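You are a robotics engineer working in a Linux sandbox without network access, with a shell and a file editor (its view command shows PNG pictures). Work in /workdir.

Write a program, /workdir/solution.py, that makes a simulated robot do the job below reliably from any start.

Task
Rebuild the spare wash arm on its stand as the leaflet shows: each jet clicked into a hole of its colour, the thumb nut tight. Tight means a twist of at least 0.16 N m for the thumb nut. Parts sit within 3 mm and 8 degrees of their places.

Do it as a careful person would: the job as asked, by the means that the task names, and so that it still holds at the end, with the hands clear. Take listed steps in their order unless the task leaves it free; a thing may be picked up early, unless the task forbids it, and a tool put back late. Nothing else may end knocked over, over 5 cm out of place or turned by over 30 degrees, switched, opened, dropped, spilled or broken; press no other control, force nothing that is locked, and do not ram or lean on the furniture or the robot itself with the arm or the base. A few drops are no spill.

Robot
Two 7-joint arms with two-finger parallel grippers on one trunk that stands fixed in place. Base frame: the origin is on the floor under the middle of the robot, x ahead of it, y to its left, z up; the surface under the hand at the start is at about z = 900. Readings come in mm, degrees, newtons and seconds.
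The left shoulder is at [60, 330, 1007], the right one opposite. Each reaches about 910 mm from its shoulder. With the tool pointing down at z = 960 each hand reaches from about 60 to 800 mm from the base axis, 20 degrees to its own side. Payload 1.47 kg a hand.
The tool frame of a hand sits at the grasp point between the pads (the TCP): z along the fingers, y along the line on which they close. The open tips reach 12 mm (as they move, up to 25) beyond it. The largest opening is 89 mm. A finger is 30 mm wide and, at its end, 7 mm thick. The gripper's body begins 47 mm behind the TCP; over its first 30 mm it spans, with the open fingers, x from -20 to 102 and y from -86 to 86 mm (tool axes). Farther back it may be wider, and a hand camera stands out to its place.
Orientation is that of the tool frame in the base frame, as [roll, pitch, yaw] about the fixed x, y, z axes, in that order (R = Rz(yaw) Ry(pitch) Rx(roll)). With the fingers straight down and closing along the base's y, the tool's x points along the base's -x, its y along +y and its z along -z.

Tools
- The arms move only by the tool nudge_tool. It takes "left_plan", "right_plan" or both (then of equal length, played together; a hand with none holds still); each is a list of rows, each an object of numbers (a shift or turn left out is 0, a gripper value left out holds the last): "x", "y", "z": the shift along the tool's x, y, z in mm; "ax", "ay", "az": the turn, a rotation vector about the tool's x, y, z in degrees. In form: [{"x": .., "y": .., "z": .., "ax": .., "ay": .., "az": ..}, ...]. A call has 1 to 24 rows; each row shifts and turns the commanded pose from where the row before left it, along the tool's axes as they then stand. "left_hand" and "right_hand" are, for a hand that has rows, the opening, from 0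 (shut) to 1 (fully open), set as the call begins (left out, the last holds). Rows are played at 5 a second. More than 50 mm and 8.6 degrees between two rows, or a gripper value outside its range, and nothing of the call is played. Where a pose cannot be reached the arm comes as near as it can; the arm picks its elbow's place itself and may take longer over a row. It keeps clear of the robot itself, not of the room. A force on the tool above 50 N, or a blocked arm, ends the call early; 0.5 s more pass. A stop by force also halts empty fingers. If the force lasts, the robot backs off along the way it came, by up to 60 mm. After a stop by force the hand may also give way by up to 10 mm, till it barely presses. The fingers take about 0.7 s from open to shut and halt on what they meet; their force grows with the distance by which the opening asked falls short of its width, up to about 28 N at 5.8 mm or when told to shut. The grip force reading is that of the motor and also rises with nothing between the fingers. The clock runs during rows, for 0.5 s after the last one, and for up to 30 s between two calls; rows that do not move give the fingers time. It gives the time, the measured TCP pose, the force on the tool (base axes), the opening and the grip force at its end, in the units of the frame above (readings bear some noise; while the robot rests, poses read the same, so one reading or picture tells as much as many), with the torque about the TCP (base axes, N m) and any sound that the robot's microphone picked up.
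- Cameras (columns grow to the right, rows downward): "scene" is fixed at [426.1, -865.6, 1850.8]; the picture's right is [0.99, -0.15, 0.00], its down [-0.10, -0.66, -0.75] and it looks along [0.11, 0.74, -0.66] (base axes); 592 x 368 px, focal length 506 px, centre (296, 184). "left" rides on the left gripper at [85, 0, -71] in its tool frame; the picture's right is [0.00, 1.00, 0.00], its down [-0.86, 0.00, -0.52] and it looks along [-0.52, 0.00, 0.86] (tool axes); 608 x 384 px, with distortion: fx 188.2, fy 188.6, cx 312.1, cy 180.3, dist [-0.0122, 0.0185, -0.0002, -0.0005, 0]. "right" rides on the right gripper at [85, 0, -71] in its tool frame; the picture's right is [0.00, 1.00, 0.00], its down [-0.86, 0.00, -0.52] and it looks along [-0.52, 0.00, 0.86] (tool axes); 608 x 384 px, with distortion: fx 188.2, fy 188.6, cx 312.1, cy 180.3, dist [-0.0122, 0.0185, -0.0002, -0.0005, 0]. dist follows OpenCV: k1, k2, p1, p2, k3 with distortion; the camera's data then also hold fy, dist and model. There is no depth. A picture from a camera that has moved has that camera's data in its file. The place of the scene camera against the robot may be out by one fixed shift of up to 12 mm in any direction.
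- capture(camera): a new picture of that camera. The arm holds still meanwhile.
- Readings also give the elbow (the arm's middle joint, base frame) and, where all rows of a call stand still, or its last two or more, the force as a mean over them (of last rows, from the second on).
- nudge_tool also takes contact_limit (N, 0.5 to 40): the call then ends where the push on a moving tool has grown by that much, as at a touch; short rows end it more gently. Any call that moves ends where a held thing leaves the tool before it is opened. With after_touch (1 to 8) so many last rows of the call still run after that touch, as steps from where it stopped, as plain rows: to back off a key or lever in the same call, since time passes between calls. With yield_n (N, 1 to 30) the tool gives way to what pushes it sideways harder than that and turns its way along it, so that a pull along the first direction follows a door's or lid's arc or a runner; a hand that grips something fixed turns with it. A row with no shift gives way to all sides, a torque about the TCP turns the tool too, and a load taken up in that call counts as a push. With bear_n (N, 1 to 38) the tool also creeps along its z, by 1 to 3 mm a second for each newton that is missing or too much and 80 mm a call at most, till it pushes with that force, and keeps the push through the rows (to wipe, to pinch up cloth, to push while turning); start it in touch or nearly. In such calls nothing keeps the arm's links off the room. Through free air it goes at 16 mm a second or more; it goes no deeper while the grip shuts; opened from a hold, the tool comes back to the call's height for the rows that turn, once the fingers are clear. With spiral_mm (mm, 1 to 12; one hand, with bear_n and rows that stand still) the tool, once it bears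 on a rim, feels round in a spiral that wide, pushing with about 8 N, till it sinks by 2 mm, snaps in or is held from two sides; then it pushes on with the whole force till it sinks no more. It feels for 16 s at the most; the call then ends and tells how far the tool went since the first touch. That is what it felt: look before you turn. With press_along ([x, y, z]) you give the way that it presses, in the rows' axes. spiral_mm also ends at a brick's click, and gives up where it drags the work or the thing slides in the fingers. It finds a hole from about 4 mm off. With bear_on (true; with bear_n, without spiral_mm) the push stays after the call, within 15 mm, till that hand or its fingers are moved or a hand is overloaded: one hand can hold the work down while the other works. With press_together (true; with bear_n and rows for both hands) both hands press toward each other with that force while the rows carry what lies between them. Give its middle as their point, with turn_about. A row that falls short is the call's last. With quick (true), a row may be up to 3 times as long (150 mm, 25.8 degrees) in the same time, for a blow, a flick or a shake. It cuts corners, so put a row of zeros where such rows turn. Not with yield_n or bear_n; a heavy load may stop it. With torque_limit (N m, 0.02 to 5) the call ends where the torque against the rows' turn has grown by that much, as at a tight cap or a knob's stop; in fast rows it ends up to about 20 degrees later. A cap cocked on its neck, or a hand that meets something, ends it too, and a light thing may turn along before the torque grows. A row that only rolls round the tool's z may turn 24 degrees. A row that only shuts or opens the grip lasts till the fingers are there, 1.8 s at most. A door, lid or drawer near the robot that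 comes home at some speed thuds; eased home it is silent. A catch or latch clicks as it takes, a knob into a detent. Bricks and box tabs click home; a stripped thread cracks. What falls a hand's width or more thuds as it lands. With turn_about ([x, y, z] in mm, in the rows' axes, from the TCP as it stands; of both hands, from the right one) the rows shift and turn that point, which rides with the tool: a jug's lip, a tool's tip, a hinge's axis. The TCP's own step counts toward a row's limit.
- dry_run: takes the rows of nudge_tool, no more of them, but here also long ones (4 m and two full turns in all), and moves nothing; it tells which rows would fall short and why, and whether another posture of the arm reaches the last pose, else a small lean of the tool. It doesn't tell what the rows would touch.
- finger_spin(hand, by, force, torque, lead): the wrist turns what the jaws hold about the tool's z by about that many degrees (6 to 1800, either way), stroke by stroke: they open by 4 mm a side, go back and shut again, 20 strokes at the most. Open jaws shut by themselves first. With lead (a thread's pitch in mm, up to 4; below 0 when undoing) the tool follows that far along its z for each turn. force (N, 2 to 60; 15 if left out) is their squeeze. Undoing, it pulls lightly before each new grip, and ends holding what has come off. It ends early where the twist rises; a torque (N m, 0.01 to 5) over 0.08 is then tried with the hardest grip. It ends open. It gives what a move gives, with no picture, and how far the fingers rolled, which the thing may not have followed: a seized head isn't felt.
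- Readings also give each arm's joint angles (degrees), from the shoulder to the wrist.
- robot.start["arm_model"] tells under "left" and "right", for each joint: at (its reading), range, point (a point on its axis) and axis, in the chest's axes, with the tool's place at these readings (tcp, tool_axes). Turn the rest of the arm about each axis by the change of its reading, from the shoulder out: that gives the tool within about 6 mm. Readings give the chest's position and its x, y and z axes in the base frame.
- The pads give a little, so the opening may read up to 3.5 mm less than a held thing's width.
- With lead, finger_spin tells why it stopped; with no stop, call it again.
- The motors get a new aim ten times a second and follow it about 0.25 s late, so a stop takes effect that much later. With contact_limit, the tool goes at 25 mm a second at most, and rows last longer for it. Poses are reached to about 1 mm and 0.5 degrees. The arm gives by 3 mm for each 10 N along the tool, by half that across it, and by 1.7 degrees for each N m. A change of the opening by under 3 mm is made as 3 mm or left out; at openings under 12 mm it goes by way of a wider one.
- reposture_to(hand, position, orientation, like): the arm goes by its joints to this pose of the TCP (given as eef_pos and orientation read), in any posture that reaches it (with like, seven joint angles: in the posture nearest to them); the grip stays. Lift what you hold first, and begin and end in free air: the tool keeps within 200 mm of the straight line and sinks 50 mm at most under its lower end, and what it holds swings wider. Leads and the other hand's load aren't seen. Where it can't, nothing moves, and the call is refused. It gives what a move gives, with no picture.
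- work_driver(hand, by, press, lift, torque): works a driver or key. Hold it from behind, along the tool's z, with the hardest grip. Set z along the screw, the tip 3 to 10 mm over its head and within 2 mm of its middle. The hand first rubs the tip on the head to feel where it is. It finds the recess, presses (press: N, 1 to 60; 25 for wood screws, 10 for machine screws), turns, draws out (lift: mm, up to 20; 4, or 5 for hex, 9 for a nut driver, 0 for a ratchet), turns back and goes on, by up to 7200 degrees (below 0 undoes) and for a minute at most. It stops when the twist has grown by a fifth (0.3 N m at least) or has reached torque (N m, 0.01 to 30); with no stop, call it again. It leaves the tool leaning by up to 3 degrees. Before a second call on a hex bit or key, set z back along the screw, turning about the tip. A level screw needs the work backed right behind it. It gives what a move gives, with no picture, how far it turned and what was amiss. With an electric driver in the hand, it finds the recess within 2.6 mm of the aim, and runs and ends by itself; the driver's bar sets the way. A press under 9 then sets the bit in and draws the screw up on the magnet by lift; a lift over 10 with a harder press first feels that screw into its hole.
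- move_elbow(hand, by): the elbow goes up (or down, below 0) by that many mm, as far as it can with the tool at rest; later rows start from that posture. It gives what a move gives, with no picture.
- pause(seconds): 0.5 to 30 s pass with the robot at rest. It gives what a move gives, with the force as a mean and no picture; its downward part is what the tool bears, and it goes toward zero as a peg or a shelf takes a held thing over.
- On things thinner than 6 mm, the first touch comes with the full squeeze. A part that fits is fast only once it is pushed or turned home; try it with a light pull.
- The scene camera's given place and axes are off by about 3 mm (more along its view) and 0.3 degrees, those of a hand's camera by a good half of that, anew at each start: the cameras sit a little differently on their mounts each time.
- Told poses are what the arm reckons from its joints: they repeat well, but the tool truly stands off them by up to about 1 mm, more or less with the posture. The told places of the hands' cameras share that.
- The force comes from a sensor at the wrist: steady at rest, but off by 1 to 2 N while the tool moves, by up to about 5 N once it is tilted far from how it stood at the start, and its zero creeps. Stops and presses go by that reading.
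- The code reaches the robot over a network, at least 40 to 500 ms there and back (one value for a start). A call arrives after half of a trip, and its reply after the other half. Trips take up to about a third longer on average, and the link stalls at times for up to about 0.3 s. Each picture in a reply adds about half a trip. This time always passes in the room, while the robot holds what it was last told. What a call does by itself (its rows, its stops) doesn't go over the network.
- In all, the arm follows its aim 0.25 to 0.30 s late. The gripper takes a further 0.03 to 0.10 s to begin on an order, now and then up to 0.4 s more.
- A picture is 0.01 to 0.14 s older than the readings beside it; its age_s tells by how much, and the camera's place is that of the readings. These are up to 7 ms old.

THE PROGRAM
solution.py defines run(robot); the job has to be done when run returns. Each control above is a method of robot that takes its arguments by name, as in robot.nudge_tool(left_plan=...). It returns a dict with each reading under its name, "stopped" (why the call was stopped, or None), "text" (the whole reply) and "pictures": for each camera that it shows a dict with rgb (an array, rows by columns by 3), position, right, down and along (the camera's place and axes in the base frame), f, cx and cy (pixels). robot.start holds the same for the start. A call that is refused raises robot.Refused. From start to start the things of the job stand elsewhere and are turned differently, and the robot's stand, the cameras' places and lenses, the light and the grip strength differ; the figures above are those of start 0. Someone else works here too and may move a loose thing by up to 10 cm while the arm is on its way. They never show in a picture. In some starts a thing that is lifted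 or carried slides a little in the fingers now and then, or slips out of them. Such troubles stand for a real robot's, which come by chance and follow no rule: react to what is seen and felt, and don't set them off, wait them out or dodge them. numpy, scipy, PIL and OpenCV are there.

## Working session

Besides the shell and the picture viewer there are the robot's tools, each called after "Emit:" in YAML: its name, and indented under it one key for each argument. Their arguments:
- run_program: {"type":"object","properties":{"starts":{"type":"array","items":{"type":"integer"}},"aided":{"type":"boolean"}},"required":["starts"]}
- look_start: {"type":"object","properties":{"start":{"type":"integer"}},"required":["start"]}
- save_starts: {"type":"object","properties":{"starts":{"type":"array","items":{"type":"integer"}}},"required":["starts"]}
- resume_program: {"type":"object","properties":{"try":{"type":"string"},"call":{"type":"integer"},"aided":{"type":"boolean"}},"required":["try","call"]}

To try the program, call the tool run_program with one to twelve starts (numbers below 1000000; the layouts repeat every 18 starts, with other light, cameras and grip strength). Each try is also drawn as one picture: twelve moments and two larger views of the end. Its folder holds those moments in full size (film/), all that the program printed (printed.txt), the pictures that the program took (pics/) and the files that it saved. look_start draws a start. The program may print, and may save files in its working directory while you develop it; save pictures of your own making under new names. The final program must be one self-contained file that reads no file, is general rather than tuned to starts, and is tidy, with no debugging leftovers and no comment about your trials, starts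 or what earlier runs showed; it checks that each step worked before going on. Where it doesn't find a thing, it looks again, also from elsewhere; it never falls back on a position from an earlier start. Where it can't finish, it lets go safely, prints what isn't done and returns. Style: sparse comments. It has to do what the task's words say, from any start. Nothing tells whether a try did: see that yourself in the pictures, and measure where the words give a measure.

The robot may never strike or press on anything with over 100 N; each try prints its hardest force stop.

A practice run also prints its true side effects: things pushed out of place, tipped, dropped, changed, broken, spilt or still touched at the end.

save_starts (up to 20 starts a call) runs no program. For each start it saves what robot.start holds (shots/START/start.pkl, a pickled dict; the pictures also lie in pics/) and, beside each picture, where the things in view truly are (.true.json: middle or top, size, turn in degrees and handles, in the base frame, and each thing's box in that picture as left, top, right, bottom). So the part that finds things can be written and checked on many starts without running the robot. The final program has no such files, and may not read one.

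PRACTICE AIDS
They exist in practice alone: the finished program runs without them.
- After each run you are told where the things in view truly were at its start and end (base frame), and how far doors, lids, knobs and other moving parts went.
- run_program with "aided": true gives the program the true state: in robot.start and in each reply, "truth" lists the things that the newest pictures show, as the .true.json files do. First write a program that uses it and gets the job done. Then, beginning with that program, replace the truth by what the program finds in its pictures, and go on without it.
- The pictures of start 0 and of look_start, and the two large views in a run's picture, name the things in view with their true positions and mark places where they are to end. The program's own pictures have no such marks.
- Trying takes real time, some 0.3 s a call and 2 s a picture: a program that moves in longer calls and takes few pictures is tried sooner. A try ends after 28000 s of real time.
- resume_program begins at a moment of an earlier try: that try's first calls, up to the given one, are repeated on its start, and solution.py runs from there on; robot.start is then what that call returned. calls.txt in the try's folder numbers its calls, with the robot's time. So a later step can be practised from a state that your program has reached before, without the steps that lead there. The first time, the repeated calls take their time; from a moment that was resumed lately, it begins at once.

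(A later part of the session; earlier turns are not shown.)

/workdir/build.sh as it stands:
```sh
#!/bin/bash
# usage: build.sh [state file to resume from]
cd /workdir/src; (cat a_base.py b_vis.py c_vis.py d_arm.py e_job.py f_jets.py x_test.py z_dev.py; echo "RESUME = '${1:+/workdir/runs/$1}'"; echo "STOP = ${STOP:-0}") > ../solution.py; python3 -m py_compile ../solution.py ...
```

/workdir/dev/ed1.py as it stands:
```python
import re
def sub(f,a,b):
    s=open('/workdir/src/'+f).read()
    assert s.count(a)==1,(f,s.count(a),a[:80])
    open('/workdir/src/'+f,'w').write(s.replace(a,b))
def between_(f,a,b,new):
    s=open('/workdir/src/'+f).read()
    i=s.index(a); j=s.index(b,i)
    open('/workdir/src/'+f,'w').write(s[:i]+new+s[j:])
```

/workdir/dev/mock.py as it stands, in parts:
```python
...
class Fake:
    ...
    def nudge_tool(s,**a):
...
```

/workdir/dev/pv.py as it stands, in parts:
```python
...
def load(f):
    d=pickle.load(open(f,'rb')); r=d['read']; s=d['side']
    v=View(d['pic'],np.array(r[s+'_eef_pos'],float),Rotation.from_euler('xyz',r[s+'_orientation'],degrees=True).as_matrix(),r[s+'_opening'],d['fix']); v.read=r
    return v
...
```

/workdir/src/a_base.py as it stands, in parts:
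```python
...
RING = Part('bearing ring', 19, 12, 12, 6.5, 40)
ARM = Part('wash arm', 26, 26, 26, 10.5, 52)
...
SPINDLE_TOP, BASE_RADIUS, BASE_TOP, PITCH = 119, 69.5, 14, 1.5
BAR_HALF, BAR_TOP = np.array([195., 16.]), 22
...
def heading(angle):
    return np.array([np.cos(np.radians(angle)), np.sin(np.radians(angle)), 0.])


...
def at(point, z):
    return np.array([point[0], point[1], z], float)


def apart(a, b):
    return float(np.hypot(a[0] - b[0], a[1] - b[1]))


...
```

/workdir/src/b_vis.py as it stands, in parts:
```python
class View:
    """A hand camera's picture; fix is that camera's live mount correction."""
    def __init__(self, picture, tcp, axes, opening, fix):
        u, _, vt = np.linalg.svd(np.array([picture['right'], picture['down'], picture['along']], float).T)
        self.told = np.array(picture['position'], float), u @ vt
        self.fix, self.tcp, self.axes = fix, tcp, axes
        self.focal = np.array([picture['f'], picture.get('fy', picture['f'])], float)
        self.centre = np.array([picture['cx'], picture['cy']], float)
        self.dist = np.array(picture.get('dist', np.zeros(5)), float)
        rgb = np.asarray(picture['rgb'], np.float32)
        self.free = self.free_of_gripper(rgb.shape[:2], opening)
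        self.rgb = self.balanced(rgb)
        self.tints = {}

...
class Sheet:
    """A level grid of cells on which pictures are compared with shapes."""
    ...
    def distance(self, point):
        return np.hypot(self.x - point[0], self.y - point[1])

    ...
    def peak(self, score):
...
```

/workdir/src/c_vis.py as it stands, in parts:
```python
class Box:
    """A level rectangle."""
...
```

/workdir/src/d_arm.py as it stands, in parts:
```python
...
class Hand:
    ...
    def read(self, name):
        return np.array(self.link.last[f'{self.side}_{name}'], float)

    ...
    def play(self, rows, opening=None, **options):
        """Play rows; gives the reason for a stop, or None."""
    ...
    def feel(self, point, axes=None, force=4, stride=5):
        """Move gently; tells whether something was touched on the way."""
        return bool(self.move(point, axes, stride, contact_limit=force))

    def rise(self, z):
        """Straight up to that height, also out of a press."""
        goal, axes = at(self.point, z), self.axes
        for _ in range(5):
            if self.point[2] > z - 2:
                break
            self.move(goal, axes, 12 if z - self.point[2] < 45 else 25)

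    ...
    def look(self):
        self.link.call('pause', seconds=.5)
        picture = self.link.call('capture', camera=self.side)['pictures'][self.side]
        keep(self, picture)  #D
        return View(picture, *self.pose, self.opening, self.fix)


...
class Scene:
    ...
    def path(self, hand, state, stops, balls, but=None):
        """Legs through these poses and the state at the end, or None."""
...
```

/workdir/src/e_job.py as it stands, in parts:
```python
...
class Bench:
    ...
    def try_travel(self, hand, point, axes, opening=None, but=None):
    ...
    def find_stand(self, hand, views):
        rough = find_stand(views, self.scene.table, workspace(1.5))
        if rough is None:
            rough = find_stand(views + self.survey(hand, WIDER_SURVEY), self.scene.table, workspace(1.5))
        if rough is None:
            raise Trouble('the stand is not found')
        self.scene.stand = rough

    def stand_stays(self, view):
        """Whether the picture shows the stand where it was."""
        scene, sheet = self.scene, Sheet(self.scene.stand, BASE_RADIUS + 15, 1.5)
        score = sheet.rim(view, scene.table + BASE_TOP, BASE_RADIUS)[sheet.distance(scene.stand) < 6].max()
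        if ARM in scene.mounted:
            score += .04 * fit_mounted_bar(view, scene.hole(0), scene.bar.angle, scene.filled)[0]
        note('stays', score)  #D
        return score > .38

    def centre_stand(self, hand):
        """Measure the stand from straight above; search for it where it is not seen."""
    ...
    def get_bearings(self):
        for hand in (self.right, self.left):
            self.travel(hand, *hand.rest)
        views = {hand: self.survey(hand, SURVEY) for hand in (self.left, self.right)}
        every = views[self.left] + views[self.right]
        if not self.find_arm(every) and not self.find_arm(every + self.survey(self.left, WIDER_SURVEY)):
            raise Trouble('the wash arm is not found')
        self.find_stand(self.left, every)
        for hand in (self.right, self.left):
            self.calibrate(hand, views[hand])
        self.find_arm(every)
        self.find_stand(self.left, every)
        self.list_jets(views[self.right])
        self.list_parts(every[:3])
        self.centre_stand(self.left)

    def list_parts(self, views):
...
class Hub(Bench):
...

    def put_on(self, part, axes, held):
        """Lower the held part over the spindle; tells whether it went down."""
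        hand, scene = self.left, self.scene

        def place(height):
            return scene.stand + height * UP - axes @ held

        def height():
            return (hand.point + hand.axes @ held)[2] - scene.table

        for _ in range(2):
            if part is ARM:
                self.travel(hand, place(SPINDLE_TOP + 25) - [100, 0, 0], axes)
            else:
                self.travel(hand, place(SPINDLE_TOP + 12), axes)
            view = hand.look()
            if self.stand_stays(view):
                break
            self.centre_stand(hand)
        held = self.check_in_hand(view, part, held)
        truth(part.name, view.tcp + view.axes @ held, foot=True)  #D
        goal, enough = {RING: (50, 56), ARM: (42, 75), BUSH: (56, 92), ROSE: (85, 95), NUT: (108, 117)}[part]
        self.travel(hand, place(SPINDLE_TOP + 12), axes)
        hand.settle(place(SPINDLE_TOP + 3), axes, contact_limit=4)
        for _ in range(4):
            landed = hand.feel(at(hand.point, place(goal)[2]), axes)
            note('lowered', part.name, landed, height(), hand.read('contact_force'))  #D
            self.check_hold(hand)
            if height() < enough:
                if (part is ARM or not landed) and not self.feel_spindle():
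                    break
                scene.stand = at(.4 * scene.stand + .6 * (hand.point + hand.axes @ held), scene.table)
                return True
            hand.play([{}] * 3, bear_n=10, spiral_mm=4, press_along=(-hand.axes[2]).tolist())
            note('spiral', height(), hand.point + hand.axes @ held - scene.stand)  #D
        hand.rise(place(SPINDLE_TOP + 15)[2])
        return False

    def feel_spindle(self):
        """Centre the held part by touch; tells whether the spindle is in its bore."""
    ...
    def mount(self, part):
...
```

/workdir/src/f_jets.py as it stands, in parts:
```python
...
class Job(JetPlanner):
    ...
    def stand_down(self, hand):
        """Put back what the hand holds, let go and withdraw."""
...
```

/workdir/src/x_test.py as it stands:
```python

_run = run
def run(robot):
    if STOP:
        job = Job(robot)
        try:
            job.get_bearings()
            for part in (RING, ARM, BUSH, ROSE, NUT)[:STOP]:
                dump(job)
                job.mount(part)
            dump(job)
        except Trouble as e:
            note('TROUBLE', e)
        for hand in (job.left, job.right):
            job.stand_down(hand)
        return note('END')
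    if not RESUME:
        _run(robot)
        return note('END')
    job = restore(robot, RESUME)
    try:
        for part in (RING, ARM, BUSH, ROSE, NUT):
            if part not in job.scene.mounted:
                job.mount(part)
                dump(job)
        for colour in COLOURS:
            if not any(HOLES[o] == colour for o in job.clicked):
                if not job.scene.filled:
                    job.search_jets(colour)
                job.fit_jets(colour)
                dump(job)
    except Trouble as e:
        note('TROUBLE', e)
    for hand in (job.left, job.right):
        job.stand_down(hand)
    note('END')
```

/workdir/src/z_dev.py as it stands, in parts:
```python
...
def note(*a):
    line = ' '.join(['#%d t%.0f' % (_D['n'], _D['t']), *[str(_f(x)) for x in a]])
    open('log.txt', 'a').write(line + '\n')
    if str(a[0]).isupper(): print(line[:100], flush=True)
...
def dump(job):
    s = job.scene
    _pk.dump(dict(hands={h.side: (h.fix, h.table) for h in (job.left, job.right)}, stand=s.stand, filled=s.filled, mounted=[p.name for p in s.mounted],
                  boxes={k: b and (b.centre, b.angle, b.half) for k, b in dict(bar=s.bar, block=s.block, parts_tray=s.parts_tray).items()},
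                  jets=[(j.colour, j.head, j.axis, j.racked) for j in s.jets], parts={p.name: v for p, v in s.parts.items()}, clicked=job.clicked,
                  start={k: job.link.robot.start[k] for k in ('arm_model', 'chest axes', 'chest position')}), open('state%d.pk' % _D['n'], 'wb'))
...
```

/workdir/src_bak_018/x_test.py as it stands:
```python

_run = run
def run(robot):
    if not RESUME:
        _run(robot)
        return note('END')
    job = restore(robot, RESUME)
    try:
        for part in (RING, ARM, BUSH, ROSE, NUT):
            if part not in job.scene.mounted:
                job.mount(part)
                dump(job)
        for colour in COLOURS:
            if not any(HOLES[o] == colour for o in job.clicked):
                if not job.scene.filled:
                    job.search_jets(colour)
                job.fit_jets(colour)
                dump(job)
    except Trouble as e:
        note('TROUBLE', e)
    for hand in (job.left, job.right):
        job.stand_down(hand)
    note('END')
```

Emit:
resume_program:
  try: "019_start111"
  call: 71
  aided: true

```text
start 111: the program ran to its end; ended at 139 s after 1 calls; force stops 0; side effects: wa bearing does not stay where it was left; picture: runs/024_start111/film.png
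truly, at the start (base frame, mm): spindle stand middle [642.0, -30.0, 959.0], turned -93.0 degrees; bearing ring middle [613.0, 234.0, 910.0], turned -2.0 degrees; spare wash arm middle [484.0, -33.0, 913.0], turned -84.0 degrees; hub bush middle [678.0, 256.0, 920.0], turned -79.0 degrees; rinse rose middle [664.0, 333.0, 911.0], turned -79.0 degrees; thumb nut middle [575.0, 318.0, 913.0], turned -79.0 degrees; spray jet middle [608.0, -348.0, 920.0], turned -90.0 degrees; spray jet middle [660.0, -261.0, 916.0], turned -96.0 degrees; spray jet middle [630.0, -204.0, 909.0], turned -74.0 degrees; spray jet middle [653.0, -348.0, 920.0], turned -90.0 degrees; spray jet middle [698.0, -292.0, 920.0], turned -90.0 degrees; spray jet middle [563.0, -348.0, 920.0], turned -90.0 degrees; spray jet middle [698.0, -348.0, 920.0], turned -90.0 degrees; spray jet middle [509.0, -328.0, 909.0], turned -171.0 degrees; label drawer middle [351.0, -100.0, 771.0], slid to 0.0 (shut 0.0, open 240.0)
truly, at the end (base frame, mm): spindle stand middle [643.0, -32.0, 959.0], turned -95.0 degrees; bearing ring middle [644.0, -20.0, 948.0], turned -4.0 degrees; spare wash arm middle [484.0, -33.0, 913.0], turned -84.0 degrees; hub bush middle [678.0, 256.0, 920.0], turned -79.0 degrees; rinse rose middle [664.0, 333.0, 911.0], turned -79.0 degrees; thumb nut middle [575.0, 318.0, 913.0], turned -79.0 degrees; spray jet middle [608.0, -348.0, 920.0], turned -90.0 degrees; spray jet middle [660.0, -261.0, 916.0], turned -96.0 degrees; spray jet middle [630.0, -204.0, 909.0], turned -74.0 degrees; spray jet middle [653.0, -348.0, 920.0], turned -90.0 degrees; spray jet middle [698.0, -292.0, 920.0], turned -90.0 degrees; spray jet middle [563.0, -348.0, 920.0], turned -90.0 degrees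; spray jet middle [698.0, -348.0, 920.0], turned -90.0 degrees; spray jet middle [509.0, -328.0, 909.0], turned -171.0 degrees; jet tray middle [630.0, -320.0, 910.0], turned -90.0 degrees; hub parts tray middle [627.0, 287.0, 911.0], turned -79.0 degrees
truly, parts that move: label drawer slides from 0 (shut) to 240 (open) mm: 0 at the start, 0 to 0 on the way, 0 at the end
left_eef_pos: [642.4, -27.0, 970.8]
left_orientation: [-179.9, -20.4, -31.5]
left_contact_force: [-1.2, 3.4, -1.8]
left_opening: 53.0
{'name': 'spindle stand', 'centre': [643.0, -32.0, 959.0], 'size': [138.0, 139.0, 119.0], 'yaw': -94.0, 'tilt': 0, 'foot_top_z': [900.0, 1019.0]}
{'name': 'bearing ring', 'centre': [643.0, -19.0, 948.0], 'size': [38.0, 38.0, 12.0], 'yaw': -4.0, 'tilt': 0, 'foot_top_z': [942.0, 954.0]}
```

```bash
cd /workdir && for d in runs/017* runs/018*; do echo -n "${d#runs/}: "; grep -E "lowered|spiral|err stand" $d/log.txt | grep -v nudge | awk '{if($3=="lowered"){printf "%s:%s%s ", substr($5,1,4), substr($6,1,1), $7} else if($3=="spiral"){printf "S%s ", $4} else {$1=$2=$3=$4=""; printf "%s ", $0}}'; echo; done; for d in runs/017* runs/018*; do echo -n "${d#runs/}: "; grep -E "stays" $d/log.txt | awk '{printf "%s ", $4}'; echo; done
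```

```text
017_start10:     [-1.6 1.7] ring:T116.9 S46.91 ring:F50.7 arm:T52.01 bush:T74.7 rose:T90.29 nut:T113.61 
017_start11:     [-1.3 -0.8] ring:T103.2 S47.32 ring:F48.7 arm:T52.1 bush:T75.2 rose:T90.0 nut:T114.2 
017_start12:     [-1.9 -1.5] ring:T116.71 S46.82 ring:F49.5 arm:T55.6 bush:T75.01 rose:T90.0 nut:T113.8 
017_start13:     [-1. 1.7] ring:T116.91 S42.09 ring:F49.6 arm:T51.7 bush:T73.1 rose:T89.91 nut:T114.09 
017_start14:     [-1.2 0.1] ring:T102.1 S46.71 ring:F49.5 arm:T52.1 bush:T74.3 rose:T102.7 S89.92 rose:T90.01 nut:T113.9 
017_start20:     [-0.2 -0.1] ring:F50.7 arm:T57.6 bush:T75.7 rose:T90.1 nut:T117.8 S114.0 nut:T114.0 
017_start21:     [-1.2 0.9] ring:F48.8 arm:T52.3 bush:T102.4 S67.97 bush:T67.98 rose:T90.1 nut:T114.2 
017_start23:     [-1.1 1.6] ring:T103.9 S47.01 ring:F49.6 arm:T51.91 bush:T74.5 rose:T89.9 nut:T114.1 
017_start25:     [-0.3 0.9] ring:T102.7 S46.7 ring:F49.3 arm:T51.8 bush:T75.0 rose:T90.09 nut:T113.9 
017_start6:     [-0.9 0.5] ring:T103.4 S43.9 ring:F49.6 arm:T52.09 bush:T72.1 rose:T90.01 nut:T114.0 
017_start8:     [-0.9 0.7] ring:T102.8 S46.8 ring:F49.3 arm:T54.29 bush:T78.0 
017_start9:     [-1.2 1.5] ring:T117.69 S42.62 ring:F50.3 arm:T52.09 bush:T74.31 rose:T90.37 nut:T113.81 
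018_start11:     [-1.2 -0.5] ring:T95.9 S46.71 ring:F49.4 arm:T52.2 bush:T102.8 S73.08 bush:T73.09 rose:T102.9 S90.11 rose:T90.11 nut:T114.3 
018_start15:     [-2.2 -0.3] ring:T103.2 S46.6 ring:F49.2 arm:T51.1 bush:T73.3 rose:T90.1 nut:T114.0 
018_start16:     [-2.5 -0.9] ring:T102.8 S47.0 ring:F49.6 arm:T51.0 bush:T73.8 rose:T90.0 nut:T114.4 
018_start17:     [-0.5 2.2] ring:T94.21 S47.41 ring:F48.9 arm:T52.0 bush:T72.4 rose:T89.8 nut:T114.0 
018_start36:     [-1.1 0.6] ring:T117.89 S47.4 ring:F49.3 arm:T52.1 bush:T73.9 rose:T90.2 nut:T118.1 S114.21 nut:T114.21 
018_start37:     [-1.1 0.3] ring:T103.9 S47.1 ring:F50.0 arm:T52.21 bush:T73.7 rose:T90.1 nut:T114.2 
018_start40:     [-1.3 2. ] ring:T102.8 S45.8 ring:F49.71 arm:T51.5 bush:T74.1 rose:T102.7 S89.61 rose:T89.6 nut:T113.5 
018_start44:     [-1.2 1.9] ring:T102.9 S46.9 ring:F49.8 arm:T51.1 bush:T73.9 rose:T89.8 nut:T113.9 
018_start45:     [-1.3 1.1] ring:T103.29 S46.82 ring:F49.31 arm:T51.5 bush:T71.91 rose:T90.1 nut:T113.99 
018_start47:     [-1.2 -0. ] ring:T102.41 S46.72 ring:F50.0 arm:T51.81 bush:T103.1 S72.31 bush:T72.21 rose:T90.11 nut:T114.0 
018_start5:     [-1.3 2.5] ring:T103.5 S46.61 ring:F49.3 arm:T51.8 bush:T71.3 rose:T89.8 nut:T114.0 
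018_start8:     [-0.9 1. ] ring:T102.0 S46.8 ring:F49.49 arm:T52.11 bush:T87.0 rose:T90.2 nut:T113.9 
017_start10: 0.79 0.69 0.55 0.59 0.63 0.62 
017_start11: 0.74 0.54 0.62 0.69 0.59 0.59 
017_start12: 0.72 0.55 0.58 0.58 0.56 0.48 
017_start13: 0.01 0.8 0.42 0.53 0.49 0.59 0.53 
017_start14: 0.76 0.6 0.59 0.63 0.6 0.53 
017_start20: 0.76 0.5 0.55 0.55 0.64 0.57 
017_start21: 0.81 0.46 0.48 0.49 0.55 0.52 
017_start23: 0.77 0.63 0.61 0.62 0.6 0.54 
017_start25: 0.71 0.57 0.59 0.58 0.58 0.54 
017_start6: 0.75 0.52 0.45 0.56 0.61 0.56 
017_start8: 0.79 0.61 0.58 0.61 
017_start9: 0.02 0.8 0.43 0.55 0.51 0.52 0.54 
018_start11: 0.75 0.57 0.6 0.71 0.53 0.59 
018_start15: 0.03 0.84 0.64 0.59 0.6 0.66 0.6 
018_start16: 0.83 0.61 0.52 0.63 0.62 0.57 
018_start17: 0.78 0.57 0.52 0.64 0.58 0.61 
018_start36: 0.8 0.61 0.47 0.64 0.67 0.65 
018_start37: 0.76 0.56 0.62 0.64 0.58 0.53 
018_start40: 0.76 0.7 0.59 0.59 0.63 0.6 
018_start44: 0.74 0.59 0.58 0.58 0.59 0.51 
018_start45: 0.71 0.44 0.53 0.55 0.56 0.53 
018_start47: 0.74 0.59 0.55 0.72 0.59 0.66 
018_start5: 0.74 0.6 0.6 0.56 0.56 0.52 
018_start8: 0.79 0.61 0.57 0.63 0.64 0.55 
```

```bash
cd /workdir && cat > solution.py <<'EOF'
import numpy as np
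def show(robot, tag):
    r = robot.capture(camera='left')
    for t in r.get('truth') or []:
        if any(k in t['name'] for k in ('ring', 'stand')): print(tag, t['name'], t['centre'], t['tilt'], t['foot_top_z'])
def run(robot):
    s, c = np.sin(np.radians(20.6)), np.cos(np.radians(20.6))
    for i in range(5):
        r = robot.nudge_tool(left_plan=[{'x': 4 * s, 'z': -4 * c}] * 2)
        show(robot, 'lifted')
        r = robot.nudge_tool(left_plan=[{}] * 3, left_hand=52 / 89)
        show(robot, 'opened')
        r = robot.nudge_tool(left_plan=[{'x': -4 * s, 'z': 4 * c}] * 2)
        r = robot.nudge_tool(left_plan=[{}] * 3, left_hand=0)
        break
EOF
```

```text
(no output)
```

Emit:
resume_program:
  try: "019_start111"
  call: 69
  aided: true

```text
start 111: the program ran to its end; ended at 142 s after 6 calls; force stops 0; side effects: wa bearing is still touched; picture: runs/025_start111/film.png
truly, at the start (base frame, mm): spindle stand middle [642.0, -30.0, 959.0], turned -93.0 degrees; bearing ring middle [613.0, 234.0, 910.0], turned -2.0 degrees; spare wash arm middle [484.0, -33.0, 913.0], turned -84.0 degrees; hub bush middle [678.0, 256.0, 920.0], turned -79.0 degrees; rinse rose middle [664.0, 333.0, 911.0], turned -79.0 degrees; thumb nut middle [575.0, 318.0, 913.0], turned -79.0 degrees; spray jet middle [608.0, -348.0, 920.0], turned -90.0 degrees; spray jet middle [660.0, -261.0, 916.0], turned -96.0 degrees; spray jet middle [630.0, -204.0, 909.0], turned -74.0 degrees; spray jet middle [653.0, -348.0, 920.0], turned -90.0 degrees; spray jet middle [698.0, -292.0, 920.0], turned -90.0 degrees; spray jet middle [563.0, -348.0, 920.0], turned -90.0 degrees; spray jet middle [698.0, -348.0, 920.0], turned -90.0 degrees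; spray jet middle [509.0, -328.0, 909.0], turned -171.0 degrees; label drawer middle [351.0, -100.0, 771.0], slid to 0.0 (shut 0.0, open 240.0)
truly, at the end (base frame, mm): spindle stand middle [642.0, -30.0, 959.0], turned -93.0 degrees; bearing ring middle [642.0, -30.0, 946.0], turned 10.0 degrees; spare wash arm middle [484.0, -33.0, 913.0], turned -84.0 degrees; hub bush middle [678.0, 256.0, 920.0], turned -79.0 degrees; rinse rose middle [664.0, 333.0, 911.0], turned -79.0 degrees; thumb nut middle [575.0, 318.0, 913.0], turned -79.0 degrees; spray jet middle [608.0, -348.0, 920.0], turned -90.0 degrees; spray jet middle [660.0, -261.0, 916.0], turned -96.0 degrees; spray jet middle [630.0, -204.0, 909.0], turned -74.0 degrees; spray jet middle [653.0, -348.0, 920.0], turned -90.0 degrees; spray jet middle [698.0, -292.0, 920.0], turned -90.0 degrees; spray jet middle [563.0, -348.0, 920.0], turned -90.0 degrees; spray jet middle [698.0, -348.0, 920.0], turned -90.0 degrees; spray jet middle [509.0, -328.0, 909.0], turned -171.0 degrees; jet tray middle [630.0, -320.0, 910.0], turned -90.0 degrees; hub parts tray middle [627.0, 287.0, 911.0], turned -79.0 degrees
truly, parts that move: label drawer slides from 0 (shut) to 240 (open) mm: 0 at the start, 0 to 0 on the way, 0 at the end
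lifted spindle stand [642.0, -30.0, 959.0] 0 [900.0, 1019.0]
lifted bearing ring [642.0, -29.0, 951.0] 5 [943.0, 960.0]
opened spindle stand [642.0, -30.0, 959.0] 0 [900.0, 1019.0]
opened bearing ring [643.0, -30.0, 946.0] 0 [940.0, 952.0]
```

```bash
cd /workdir && cat dev/pv.py | head -40; cat > dev/lib.py <<'EOF'
import pickle, glob, json, re, sys, cv2, numpy as np
src=''.join(l for f in 'a_base b_vis c_vis d_arm e_job f_jets'.split() for l in open(f'/workdir/src/{f}.py') if not l.rstrip().endswith('#D'))
exec(src)
np.set_printoptions(suppress=True, precision=2, linewidth=200)
def pkl_view(path):
    d=pickle.load(open(path,'rb')); r,s=d['read'],d['side']
    axes=Rotation.from_euler('xyz', r[s+'_orientation'], degrees=True).as_matrix()
    v=View(d['pic'], np.array(r[s+'_eef_pos'],float), axes, float(r[s+'_opening']), d['fix']); v.truth=r.get('truth'); return v
def png_view(path, fix, opening):
    p=json.load(open(path.replace('.png','.json'))); p['rgb']=cv2.imread(path)[...,::-1]
    C=np.array([p['right'],p['down'],p['along']]).T; a=np.radians(31)
    N=np.array([[0,1,0],[-np.cos(a),0,-np.sin(a)],[-np.sin(a),0,np.cos(a)]]).T
    axes=Rotation.from_matrix(C@N.T).as_matrix()
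    return View(p, np.array(p['position'])-axes@[85,0,-71], axes, opening, np.array(fix,float))
EOF
cat > dev/t_stay.py <<'EOF'
exec(open('/workdir/dev/lib.py').read())
def stats(v, stand):
    sh=Sheet(stand, BASE_RADIUS+140, 1.5); sc=sh.rim(v, 900+BASE_TOP, BASE_RADIUS); d=sh.distance(stand)
    c,s=sh.peak(sc*(d<130))
    return '%.2f  6-10: %.2f 10-15: %.2f >15: %.2f  off %s'%(sc[d<6].max(), sc[(d>6)&(d<10)].max(), sc[(d>10)&(d<15)].max(), sc[(d>15)&(d<130)].max(), c-stand[:2])
print('108', stats(png_view('runs/019_start108/pics/110_left.png',[.5,0,4,-.1,0,.1],50), np.array([640,106.,900])))
for run in sorted(glob.glob('runs/018*')+glob.glob('runs/020*')):
    L=[l.split() for l in open(run+'/log.txt') if ' stays ' in l]
    st=pickle.load(open(sorted(glob.glob(run+'/state*.pk'),key=lambda p:int(re.findall(r'\d+',p)[-1]))[0],'rb'))['stand']
    k=[i for i,l in enumerate(L) if float(l[3])>.3]
    for l in [L[i] for i in k[1:3]]:
        print(run[5:], l[3], stats(pkl_view(run+'/p%03d.pkl'%int(l[0][1:])), st))
EOF
python3 dev/t_stay.py
```

```text
exec(open('/workdir/dev/mock.py').read())
def load(f):
    d=pickle.load(open(f,'rb')); r=d['read']; s=d['side']
    v=View(d['pic'],np.array(r[s+'_eef_pos'],float),Rotation.from_euler('xyz',r[s+'_orientation'],degrees=True).as_matrix(),r[s+'_opening'],d['fix']); v.read=r
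    return v
def tjet(v,p):
    return min([t for t in v.read['truth'] if 'spray' in t['name']],key=lambda t:norm(np.array(t['centre'])-p))
def tile(I,cols,out='/workdir/v/a.png'):
    I=[np.dstack([a]*3) if a.ndim==2 else a for a in I]
    while len(I)%cols: I.append(0*I[0])
    cv2.imwrite(out,np.clip(np.vstack([np.hstack(I[i:i+cols]) for i in range(0,len(I),cols)]),0,255).astype(np.uint8)[...,::-1])
108 0.36  6-10: 0.33 10-15: 0.27 >15: 0.28  off [2.51 0.21]
018_start11 0.57 0.57  6-10: 0.52 10-15: 0.38 >15: 0.24  off [ 3.17 -1.69]
018_start11 0.6 0.60  6-10: 0.41 10-15: 0.22 >15: 0.27  off [ 3.48 -0.59]
018_start15 0.64 0.64  6-10: 0.57 10-15: 0.41 >15: 0.28  off [-1.38 -0.14]
018_start15 0.59 0.57  6-10: 0.47 10-15: 0.31 >15: 0.26  off [ 3.59 -0.71]
018_start16 0.61 0.62  6-10: 0.59 10-15: 0.41 >15: 0.28  off [ 3.32 -2.91]
018_start16 0.52 0.52  6-10: 0.27 10-15: 0.23 >15: 0.28  off [ 3.21 -0.46]
018_start17 0.57 0.56  6-10: 0.52 10-15: 0.38 >15: 0.26  off [ 4.03 -2.36]
018_start17 0.52 0.52  6-10: 0.42 10-15: 0.28 >15: 0.31  off [3.29 1.11]
018_start36 0.61 0.62  6-10: 0.59 10-15: 0.43 >15: 0.29  off [ 4.08 -2.6 ]
018_start36 0.47 0.47  6-10: 0.33 10-15: 0.28 >15: 0.34  off [ 1.66 -1.49]
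018_start37 0.56 0.56  6-10: 0.50 10-15: 0.36 >15: 0.25  off [-1.39 -0.09]
018_start37 0.62 0.64  6-10: 0.34 10-15: 0.19 >15: 0.28  off [ 3.22 -0.26]
018_start40 0.7 0.72  6-10: 0.67 10-15: 0.47 >15: 0.31  off [ 4.63 -2.64]
018_start40 0.59 0.57  6-10: 0.37 10-15: 0.23 >15: 0.27  off [ 3.18 -1.24]
018_start44 0.59 0.61  6-10: 0.58 10-15: 0.41 >15: 0.26  off [ 4.68 -3.19]
018_start44 0.58 0.58  6-10: 0.35 10-15: 0.22 >15: 0.30  off [ 2.61 -1.3 ]
018_start45 0.44 0.44  6-10: 0.43 10-15: 0.32 >15: 0.20  off [-1.3   1.05]
018_start45 0.53 0.52  6-10: 0.33 10-15: 0.23 >15: 0.22  off [ 2.79 -0.56]
018_start47 0.59 0.59  6-10: 0.55 10-15: 0.37 >15: 0.24  off [ 4.45 -1.52]
018_start47 0.55 0.55  6-10: 0.43 10-15: 0.27 >15: 0.26  off [ 2.69 -0.88]
018_start5 0.6 0.60  6-10: 0.55 10-15: 0.38 >15: 0.25  off [ 4.44 -1.84]
018_start5 0.6 0.58  6-10: 0.43 10-15: 0.23 >15: 0.26  off [ 4.16 -0.3 ]
018_start8 0.61 0.61  6-10: 0.58 10-15: 0.46 >15: 0.30  off [-0.47  1.62]
018_start8 0.57 0.58  6-10: 0.52 10-15: 0.26 >15: 0.27  off [4.76 1.25]
020_start108 0.59 0.59  6-10: 0.54 10-15: 0.43 >15: 0.29  off [-1.32  0.28]
020_start108 0.43 0.42  6-10: 0.37 10-15: 0.28 >15: 0.33  off [ 3.7 -0.7]
020_start111 0.46 0.46  6-10: 0.44 10-15: 0.36 >15: 0.31  off [-1.09  0.61]
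020_start111 0.52 0.51  6-10: 0.42 10-15: 0.29 >15: 0.36  off [ 3.51 -1.69]
```

```bash
cd /workdir && python3 - <<'EOF'
exec(open('dev/ed1.py').read())
sub('e_job.py', "        return score > .38\n", "        return score > .3\n")
sub('e_job.py', '''            if self.stand_stays(view):
                break
            self.centre_stand(hand)
''', '''            if self.stand_stays(view):
                break
            self.find_stand_again(part, axes)
''')
sub('e_job.py', '''        for _ in range(4):
            landed = hand.feel(at(hand.point, place(goal)[2]), axes)
''', '''        for attempt in range(4):
            landed = hand.feel(at(hand.point, place(goal)[2]), axes)
''')
sub('e_job.py', '''                if (part is ARM or not landed) and not self.feel_spindle():
''', '''                if (part in (RING, ARM) or not landed) and not self.feel_spindle():
''')
sub('e_job.py', '''            hand.play([{}] * 3, bear_n=10, spiral_mm=4, press_along=(-hand.axes[2]).tolist())
            note('spiral', height(), hand.point + hand.axes @ held - scene.stand)  #D
''', '''            caught_on_shoulder = attempt == 0 and height() < SPINDLE_TOP - 8
            if not (caught_on_shoulder and self.feel_spindle()):
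                hand.play([{}] * 3, bear_n=10, spiral_mm=4, press_along=(-hand.axes[2]).tolist())
                note('spiral', height(), hand.point + hand.axes @ held - scene.stand)  #D
                hand.rise(place(goal)[2])
''')
sub('e_job.py', '''                        self.centre_stand(self.left)
                    raise Trouble''', '''                        self.find_stand_again(part, hold[0])
                    raise Trouble''')
sub('e_job.py', '''    def put_on(self, part, axes, held):
''', '''    def find_stand_again(self, part, axes):
        """From above, or from the side where the held wash arm would hide it."""
        hand, scene, known = self.left, self.scene, self.scene.stand
        if part is not ARM:
            return self.centre_stand(hand)
        places = [known + [-back, 0, 200] for back in (180, 100, 20)]
        self.find_stand(hand, [hand.look() for place in places if self.try_travel(hand, place, axes)])
        note('stand again', scene.stand - known)  #D
        if apart(scene.stand, known) < 7:
            scene.stand = known

    def put_on(self, part, axes, held):
''')
sub('x_test.py', '''                dump(job)
                job.mount(part)
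            dump(job)
        except Trouble as e:
            note('TROUBLE', e)
        for hand in (job.left, job.right):
            job.stand_down(hand)
        return note('END')
''', '''                dump(job)
                if FAKE and part.name in FAKE:
                    a = np.random.uniform(0, 360); job.scene.stand = job.scene.stand + np.random.uniform(25, 70) * heading(a)
                    if ARM in job.scene.mounted: job.scene.bar = Box(job.scene.stand, job.scene.bar.angle, BAR_HALF)
                    note('FAKE', part.name, job.scene.stand)
                job.mount(part)
            dump(job)
        except Trouble as e:
            note('TROUBLE', e)
        for hand in (job.left, job.right):
            job.stand_down(hand)
        return note('END')
''')
EOF
sed -i 's|echo "STOP = ${STOP:-0}")|echo "STOP = ${STOP:-0}"; echo "FAKE = '"'"'${FAKE}'"'"'")|' build.sh; STOP=4 FAKE="wash arm,rinse rose" ./build.sh; tail -3 solution.py; sed -n '/def put_on/,/def feel_spindle/p' src/e_job.py
```

```text
2184 ../solution.py
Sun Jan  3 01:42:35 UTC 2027
RESUME = ''
STOP = 4
FAKE = 'wash arm,rinse rose'
    def put_on(self, part, axes, held):
        """Lower the held part over the spindle; tells whether it went down."""
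        hand, scene = self.left, self.scene

        def place(height):
            return scene.stand + height * UP - axes @ held

        def height():
            return (hand.point + hand.axes @ held)[2] - scene.table

        for _ in range(2):
            if part is ARM:
                self.travel(hand, place(SPINDLE_TOP + 25) - [100, 0, 0], axes)
            else:
                self.travel(hand, place(SPINDLE_TOP + 12), axes)
            view = hand.look()
            if self.stand_stays(view):
                break
            self.find_stand_again(part, axes)
        held = self.check_in_hand(view, part, held)
        truth(part.name, view.tcp + view.axes @ held, foot=True)  #D
        goal, enough = {RING: (50, 56), ARM: (42, 75), BUSH: (56, 92), ROSE: (85, 95), NUT: (108, 117)}[part]
        self.travel(hand, place(SPINDLE_TOP + 12), axes)
        hand.settle(place(SPINDLE_TOP + 3), axes, contact_limit=4)
        for attempt in range(4):
            landed = hand.feel(at(hand.point, place(goal)[2]), axes)
            note('lowered', part.name, landed, height(), hand.read('contact_force'))  #D
            self.check_hold(hand)
            if height() < enough:
                if (part in (RING, ARM) or not landed) and not self.feel_spindle():
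                    break
                scene.stand = at(.4 * scene.stand + .6 * (hand.point + hand.axes @ held), scene.table)
                return True
            caught_on_shoulder = attempt == 0 and height() < SPINDLE_TOP - 8
            if not (caught_on_shoulder and self.feel_spindle()):
                hand.play([{}] * 3, bear_n=10, spiral_mm=4, press_along=(-hand.axes[2]).tolist())
                note('spiral', height(), hand.point + hand.axes @ held - scene.stand)  #D
                hand.rise(place(goal)[2])
        hand.rise(place(SPINDLE_TOP + 15)[2])
        return False

    def feel_spindle(self):
```

Emit:
run_program:
  starts: [108,111,119,120,121,122]
  aided: true

```text
start 108: the program ran to its end; ended at 338 s after 243 calls; force stops 0; side effects: none; picture: runs/026_start108/film.png
truly, at the start (base frame, mm): spindle stand middle [640.0, 106.0, 959.0], turned -87.0 degrees; bearing ring middle [589.0, 250.0, 906.0], turned 27.0 degrees; spare wash arm middle [495.0, 82.0, 913.0], turned -87.0 degrees; hub bush middle [675.0, 350.0, 920.0], turned -90.0 degrees; rinse rose middle [675.0, 428.0, 911.0], turned -90.0 degrees; thumb nut middle [585.0, 430.0, 913.0], turned -90.0 degrees; spray jet middle [607.0, -246.0, 920.0], turned -91.0 degrees; spray jet middle [585.0, -89.0, 909.0], turned -143.0 degrees; spray jet middle [593.0, -124.0, 909.0], turned 97.0 degrees; spray jet middle [652.0, -247.0, 920.0], turned -91.0 degrees; spray jet middle [699.0, -192.0, 920.0], turned -91.0 degrees; spray jet middle [562.0, -245.0, 920.0], turned -91.0 degrees; spray jet middle [697.0, -248.0, 920.0], turned -91.0 degrees; spray jet middle [642.0, -136.0, 909.0], turned -28.0 degrees; label drawer middle [351.0,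 0.0, 771.0], slid to 0.0 (shut 0.0, open 240.0); jet tray middle [631.0, -218.0, 910.0], turned -91.0 degrees
truly, at the end (base frame, mm): spindle stand middle [641.0, 106.0, 959.0], turned -87.0 degrees; spare wash arm middle [641.0, 106.0, 965.0], turned -60.0 degrees; hub bush middle [641.0, 106.0, 974.0], turned -113.0 degrees; rinse rose middle [641.0, 107.0, 997.0], turned -147.0 degrees; thumb nut middle [585.0, 430.0, 913.0], turned -90.0 degrees; spray jet middle [607.0, -246.0, 920.0], turned -91.0 degrees; spray jet middle [585.0, -89.0, 909.0], turned -143.0 degrees; spray jet middle [593.0, -124.0, 909.0], turned 97.0 degrees; spray jet middle [652.0, -247.0, 920.0], turned -91.0 degrees; spray jet middle [699.0, -192.0, 920.0], turned -91.0 degrees; spray jet middle [562.0, -245.0, 920.0], turned -91.0 degrees; spray jet middle [697.0, -248.0, 920.0], turned -91.0 degrees; spray jet middle [642.0, -136.0, 909.0], turned -28.0 degrees; hub parts tray middle [630.0, 390.0, 911.0], turned -90.0 degrees
truly, parts that move: label drawer slides from 0 (shut) to 240 (open) mm: 0 at the start, 0 to 0 on the way, 0 at the end
#93 t150 FAKE wash arm [635.1 64.3 899.9]
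#187 t271 FAKE rinse rose [642.9 143.2 899.9]
#243 t338 END

start 111: the program ran to its end; ended at 333 s after 227 calls; force stops 0; side effects: none; picture: runs/026_start111/film.png
truly, at the start (base frame, mm): spindle stand middle [642.0, -30.0, 959.0], turned -93.0 degrees; bearing ring middle [613.0, 234.0, 910.0], turned -2.0 degrees; spare wash arm middle [484.0, -33.0, 913.0], turned -84.0 degrees; hub bush middle [678.0, 256.0, 920.0], turned -79.0 degrees; rinse rose middle [664.0, 333.0, 911.0], turned -79.0 degrees; thumb nut middle [575.0, 318.0, 913.0], turned -79.0 degrees; spray jet middle [608.0, -348.0, 920.0], turned -90.0 degrees; spray jet middle [660.0, -261.0, 916.0], turned -96.0 degrees; spray jet middle [630.0, -204.0, 909.0], turned -74.0 degrees; spray jet middle [653.0, -348.0, 920.0], turned -90.0 degrees; spray jet middle [698.0, -292.0, 920.0], turned -90.0 degrees; spray jet middle [563.0, -348.0, 920.0], turned -90.0 degrees; spray jet middle [698.0, -348.0, 920.0], turned -90.0 degrees; spray jet middle [509.0, -328.0, 909.0], turned -171.0 degrees; label drawer middle [351.0, -100.0, 771.0], slid to 0.0 (shut 0.0, open 240.0)
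truly, at the end (base frame, mm): spindle stand middle [642.0, -30.0, 959.0], turned -93.0 degrees; spare wash arm middle [643.0, -30.0, 965.0], turned -72.0 degrees; hub bush middle [643.0, -30.0, 974.0], turned -105.0 degrees; rinse rose middle [642.0, -30.0, 997.0], turned -64.0 degrees; thumb nut middle [575.0, 318.0, 913.0], turned -79.0 degrees; spray jet middle [608.0, -348.0, 920.0], turned -90.0 degrees; spray jet middle [660.0, -261.0, 916.0], turned -96.0 degrees; spray jet middle [630.0, -204.0, 909.0], turned -74.0 degrees; spray jet middle [653.0, -348.0, 920.0], turned -90.0 degrees; spray jet middle [698.0, -292.0, 920.0], turned -90.0 degrees; spray jet middle [563.0, -348.0, 920.0], turned -90.0 degrees; spray jet middle [698.0, -348.0, 920.0], turned -90.0 degrees; spray jet middle [509.0, -328.0, 909.0], turned -171.0 degrees; jet tray middle [630.0, -320.0, 910.0], turned -90.0 degrees; hub parts tray middle [627.0, 287.0, 911.0], turned -79.0 degrees
truly, parts that move: label drawer slides from 0 (shut) to 240 (open) mm: 0 at the start, 0 to 0 on the way, 0 at the end
#94 t160 FAKE wash arm [677.5 -27.3 900.2]
#193 t287 FAKE rinse rose [615.6  9.4 900.2]
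#227 t333 END

start 119: the program ran to its end; ended at 378 s after 231 calls; force stops 0; side effects: none; picture: runs/026_start119/film.png
truly, at the start (base frame, mm): spindle stand middle [569.0, 2.0, 959.0], turned -176.0 degrees; bearing ring middle [541.0, 186.0, 906.0], turned 47.0 degrees; spare wash arm middle [433.0, 150.0, 913.0], turned -93.0 degrees; hub bush middle [648.0, 316.0, 920.0], turned -79.0 degrees; rinse rose middle [633.0, 392.0, 911.0], turned -79.0 degrees; thumb nut middle [545.0, 377.0, 913.0], turned -79.0 degrees; spray jet middle [555.0, -298.0, 920.0], turned -92.0 degrees; spray jet middle [602.0, -244.0, 920.0], turned -92.0 degrees; spray jet middle [467.0, -247.0, 914.0], turned 173.0 degrees; spray jet middle [600.0, -300.0, 920.0], turned -92.0 degrees; spray jet middle [647.0, -245.0, 920.0], turned -92.0 degrees; spray jet middle [510.0, -296.0, 920.0], turned -92.0 degrees; spray jet middle [645.0, -301.0, 920.0], turned -92.0 degrees; spray jet middle [492.0, -127.0, 909.0], turned -163.0 degrees; jet tray middle [579.0, -271.0, 910.0], turned -92.0 degrees
truly, at the end (base frame, mm): spindle stand middle [569.0, 2.0, 959.0], turned -176.0 degrees; spare wash arm middle [570.0, 3.0, 965.0], turned -60.0 degrees; hub bush middle [570.0, 2.0, 974.0], turned -110.0 degrees; rinse rose middle [570.0, 2.0, 997.0], turned -71.0 degrees; thumb nut middle [545.0, 377.0, 913.0], turned -79.0 degrees; spray jet middle [555.0, -298.0, 920.0], turned -92.0 degrees; spray jet middle [602.0, -244.0, 920.0], turned -92.0 degrees; spray jet middle [467.0, -247.0, 914.0], turned 173.0 degrees; spray jet middle [600.0, -300.0, 920.0], turned -92.0 degrees; spray jet middle [647.0, -245.0, 920.0], turned -92.0 degrees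; spray jet middle [510.0, -296.0, 920.0], turned -92.0 degrees; spray jet middle [645.0, -301.0, 920.0], turned -92.0 degrees; spray jet middle [492.0, -127.0, 909.0], turned -163.0 degrees; hub parts tray middle [596.0, 346.0, 911.0], turned -79.0 degrees; jet tray middle [579.0, -271.0, 910.0], turned -92.0 degrees
#93 t168 FAKE wash arm [529.2  3.4 899.8]
#175 t295 FAKE rinse rose [592.7 27.5 899.8]
#231 t378 END

start 120: the program ran to its end; ended at 338 s after 234 calls; force stops 0; side effects: none; picture: runs/026_start120/film.png
truly, at the start (base frame, mm): spindle stand middle [587.0, 55.0, 959.0], turned 75.0 degrees; bearing ring middle [596.0, 198.0, 906.0], turned -104.0 degrees; spare wash arm middle [436.0, 21.0, 913.0], turned 86.0 degrees; hub bush middle [640.0, 304.0, 920.0], turned -93.0 degrees; rinse rose middle [644.0, 382.0, 911.0], turned -93.0 degrees; thumb nut middle [554.0, 388.0, 913.0], turned -93.0 degrees; spray jet middle [552.0, -299.0, 921.0], turned -87.0 degrees; spray jet middle [609.0, -126.0, 909.0], turned -128.0 degrees; spray jet middle [557.0, -131.0, 909.0], turned 98.0 degrees; spray jet middle [597.0, -297.0, 921.0], turned -87.0 degrees; spray jet middle [640.0, -239.0, 921.0], turned -87.0 degrees; spray jet middle [507.0, -301.0, 921.0], turned -87.0 degrees; spray jet middle [642.0, -295.0, 921.0], turned -87.0 degrees; spray jet middle [599.0, -184.0, 909.0], turned 56.0 degrees; jet tray middle [573.0, -270.0, 910.0], turned -87.0 degrees; hub parts tray middle [597.0, 346.0, 911.0], turned -93.0 degrees
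truly, at the end (base frame, mm): spindle stand middle [653.0, 33.0, 959.0], turned 76.0 degrees; spare wash arm middle [653.0, 32.0, 965.0], turned 98.0 degrees; hub bush middle [653.0, 32.0, 974.0], turned -117.0 degrees; rinse rose middle [652.0, 32.0, 997.0], turned -158.0 degrees; thumb nut middle [554.0, 388.0, 913.0], turned -93.0 degrees; spray jet middle [552.0, -299.0, 921.0], turned -87.0 degrees; spray jet middle [609.0, -126.0, 909.0], turned -128.0 degrees; spray jet middle [557.0, -131.0, 909.0], turned 98.0 degrees; spray jet middle [597.0, -297.0, 921.0], turned -87.0 degrees; spray jet middle [640.0, -239.0, 921.0], turned -87.0 degrees; spray jet middle [507.0, -301.0, 921.0], turned -87.0 degrees; spray jet middle [642.0, -295.0, 921.0], turned -87.0 degrees; spray jet middle [599.0, -184.0, 909.0], turned 56.0 degrees; hub parts tray middle [597.0, 346.0, 911.0], turned -93.0 degrees; jet tray middle [573.0, -270.0, 910.0], turned -87.0 degrees
#95 t150 FAKE wash arm [692.2 34. 900. ]
#196 t288 FAKE rinse rose [609.2 26.2 900. ]
#234 t338 END

start 121: the program ran to its end; ended at 222 s after 127 calls; force stops 0; side effects: none; picture: runs/026_start121/film.png
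truly, at the start (base frame, mm): spindle stand middle [635.0, 24.0, 959.0], turned -86.0 degrees; bearing ring middle [595.0, 171.0, 906.0], turned -44.0 degrees; spare wash arm middle [476.0, 36.0, 913.0], turned -103.0 degrees; hub bush middle [679.0, 314.0, 920.0], turned -85.0 degrees; rinse rose middle [673.0, 392.0, 911.0], turned -85.0 degrees; thumb nut middle [583.0, 386.0, 913.0], turned -85.0 degrees; spray jet middle [608.0, -298.0, 921.0], turned -90.0 degrees; spray jet middle [646.0, -185.0, 909.0], turned 167.0 degrees; spray jet middle [671.0, -146.0, 909.0], turned -146.0 degrees; spray jet middle [653.0, -298.0, 921.0], turned -90.0 degrees; spray jet middle [698.0, -242.0, 921.0], turned -90.0 degrees; spray jet middle [563.0, -298.0, 921.0], turned -90.0 degrees; spray jet middle [698.0, -298.0, 921.0], turned -90.0 degrees; spray jet middle [607.0, -137.0, 909.0], turned -164.0 degrees; label drawer middle [351.0, -50.0, 771.0], slid to 0.0 (shut 0.0, open 240.0); hub parts tray middle [631.0, 350.0, 911.0], turned -85.0 degrees
truly, at the end (base frame, mm): spindle stand middle [635.0, 24.0, 959.0], turned -86.0 degrees; bearing ring middle [635.0, 25.0, 946.0], turned -55.0 degrees; spare wash arm middle [477.0, 36.0, 913.0], turned -103.0 degrees; hub bush middle [679.0, 314.0, 920.0], turned -85.0 degrees; rinse rose middle [673.0, 392.0, 911.0], turned -85.0 degrees; thumb nut middle [583.0, 386.0, 913.0], turned -85.0 degrees; spray jet middle [608.0, -298.0, 921.0], turned -90.0 degrees; spray jet middle [646.0, -185.0, 909.0], turned 167.0 degrees; spray jet middle [671.0, -146.0, 909.0], turned -146.0 degrees; spray jet middle [653.0, -298.0, 921.0], turned -90.0 degrees; spray jet middle [698.0, -242.0, 921.0], turned -90.0 degrees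; spray jet middle [563.0, -298.0, 921.0], turned -90.0 degrees; spray jet middle [698.0, -298.0, 921.0], turned -90.0 degrees; spray jet middle [607.0, -137.0, 909.0], turned -164.0 degrees; hub parts tray middle [631.0, 350.0, 911.0], turned -85.0 degrees; jet tray middle [630.0, -270.0, 910.0], turned -90.0 degrees
truly, parts that move: label drawer slides from 0 (shut) to 240 (open) mm: 0 at the start, 0 to 0 on the way, 0 at the end
#94 t171 FAKE wash arm [596.3 48.3 900.2]
#122 t208 TROUBLE the left hand finds no clear way
#127 t222 END

start 122: the program ran to its end; ended at 361 s after 207 calls; force stops 0; side effects: none; picture: runs/026_start122/film.png
truly, at the start (base frame, mm): spindle stand middle [592.0, 21.0, 959.0], turned -81.0 degrees; bearing ring middle [538.0, 300.0, 910.0], turned -95.0 degrees; spare wash arm middle [428.0, 75.0, 913.0], turned -93.0 degrees; hub bush middle [628.0, 292.0, 920.0], turned -95.0 degrees; rinse rose middle [634.0, 370.0, 911.0], turned -95.0 degrees; thumb nut middle [545.0, 379.0, 913.0], turned -95.0 degrees; spray jet middle [558.0, -298.0, 920.0], turned -90.0 degrees; spray jet middle [617.0, -151.0, 909.0], turned -59.0 degrees; spray jet middle [468.0, -219.0, 909.0], turned -32.0 degrees; spray jet middle [603.0, -298.0, 920.0], turned -90.0 degrees; spray jet middle [648.0, -242.0, 920.0], turned -90.0 degrees; spray jet middle [513.0, -298.0, 920.0], turned -90.0 degrees; spray jet middle [648.0, -298.0, 920.0], turned -90.0 degrees; spray jet middle [522.0, -183.0, 909.0], turned -166.0 degrees; jet tray middle [580.0, -270.0, 910.0], turned -90.0 degrees
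truly, at the end (base frame, mm): spindle stand middle [592.0, 20.0, 959.0], turned -81.0 degrees; spare wash arm middle [593.0, 21.0, 965.0], turned -60.0 degrees; hub bush middle [593.0, 21.0, 974.0], turned -120.0 degrees; rinse rose middle [592.0, 22.0, 997.0], turned -160.0 degrees; thumb nut middle [545.0, 379.0, 913.0], turned -95.0 degrees; spray jet middle [558.0, -298.0, 920.0], turned -90.0 degrees; spray jet middle [617.0, -151.0, 909.0], turned -59.0 degrees; spray jet middle [468.0, -219.0, 909.0], turned -32.0 degrees; spray jet middle [603.0, -298.0, 920.0], turned -90.0 degrees; spray jet middle [648.0, -242.0, 920.0], turned -90.0 degrees; spray jet middle [513.0, -298.0, 920.0], turned -90.0 degrees; spray jet middle [648.0, -298.0, 920.0], turned -90.0 degrees; spray jet middle [522.0, -183.0, 909.0], turned -166.0 degrees; hub parts tray middle [586.0, 336.0, 911.0], turned -95.0 degrees; jet tray middle [580.0, -270.0, 910.0], turned -90.0 degrees
#78 t155 FAKE wash arm [626.7 -7.7 900. ]
#165 t295 FAKE rinse rose [636. -10.6 900. ]
#207 t360 END
```

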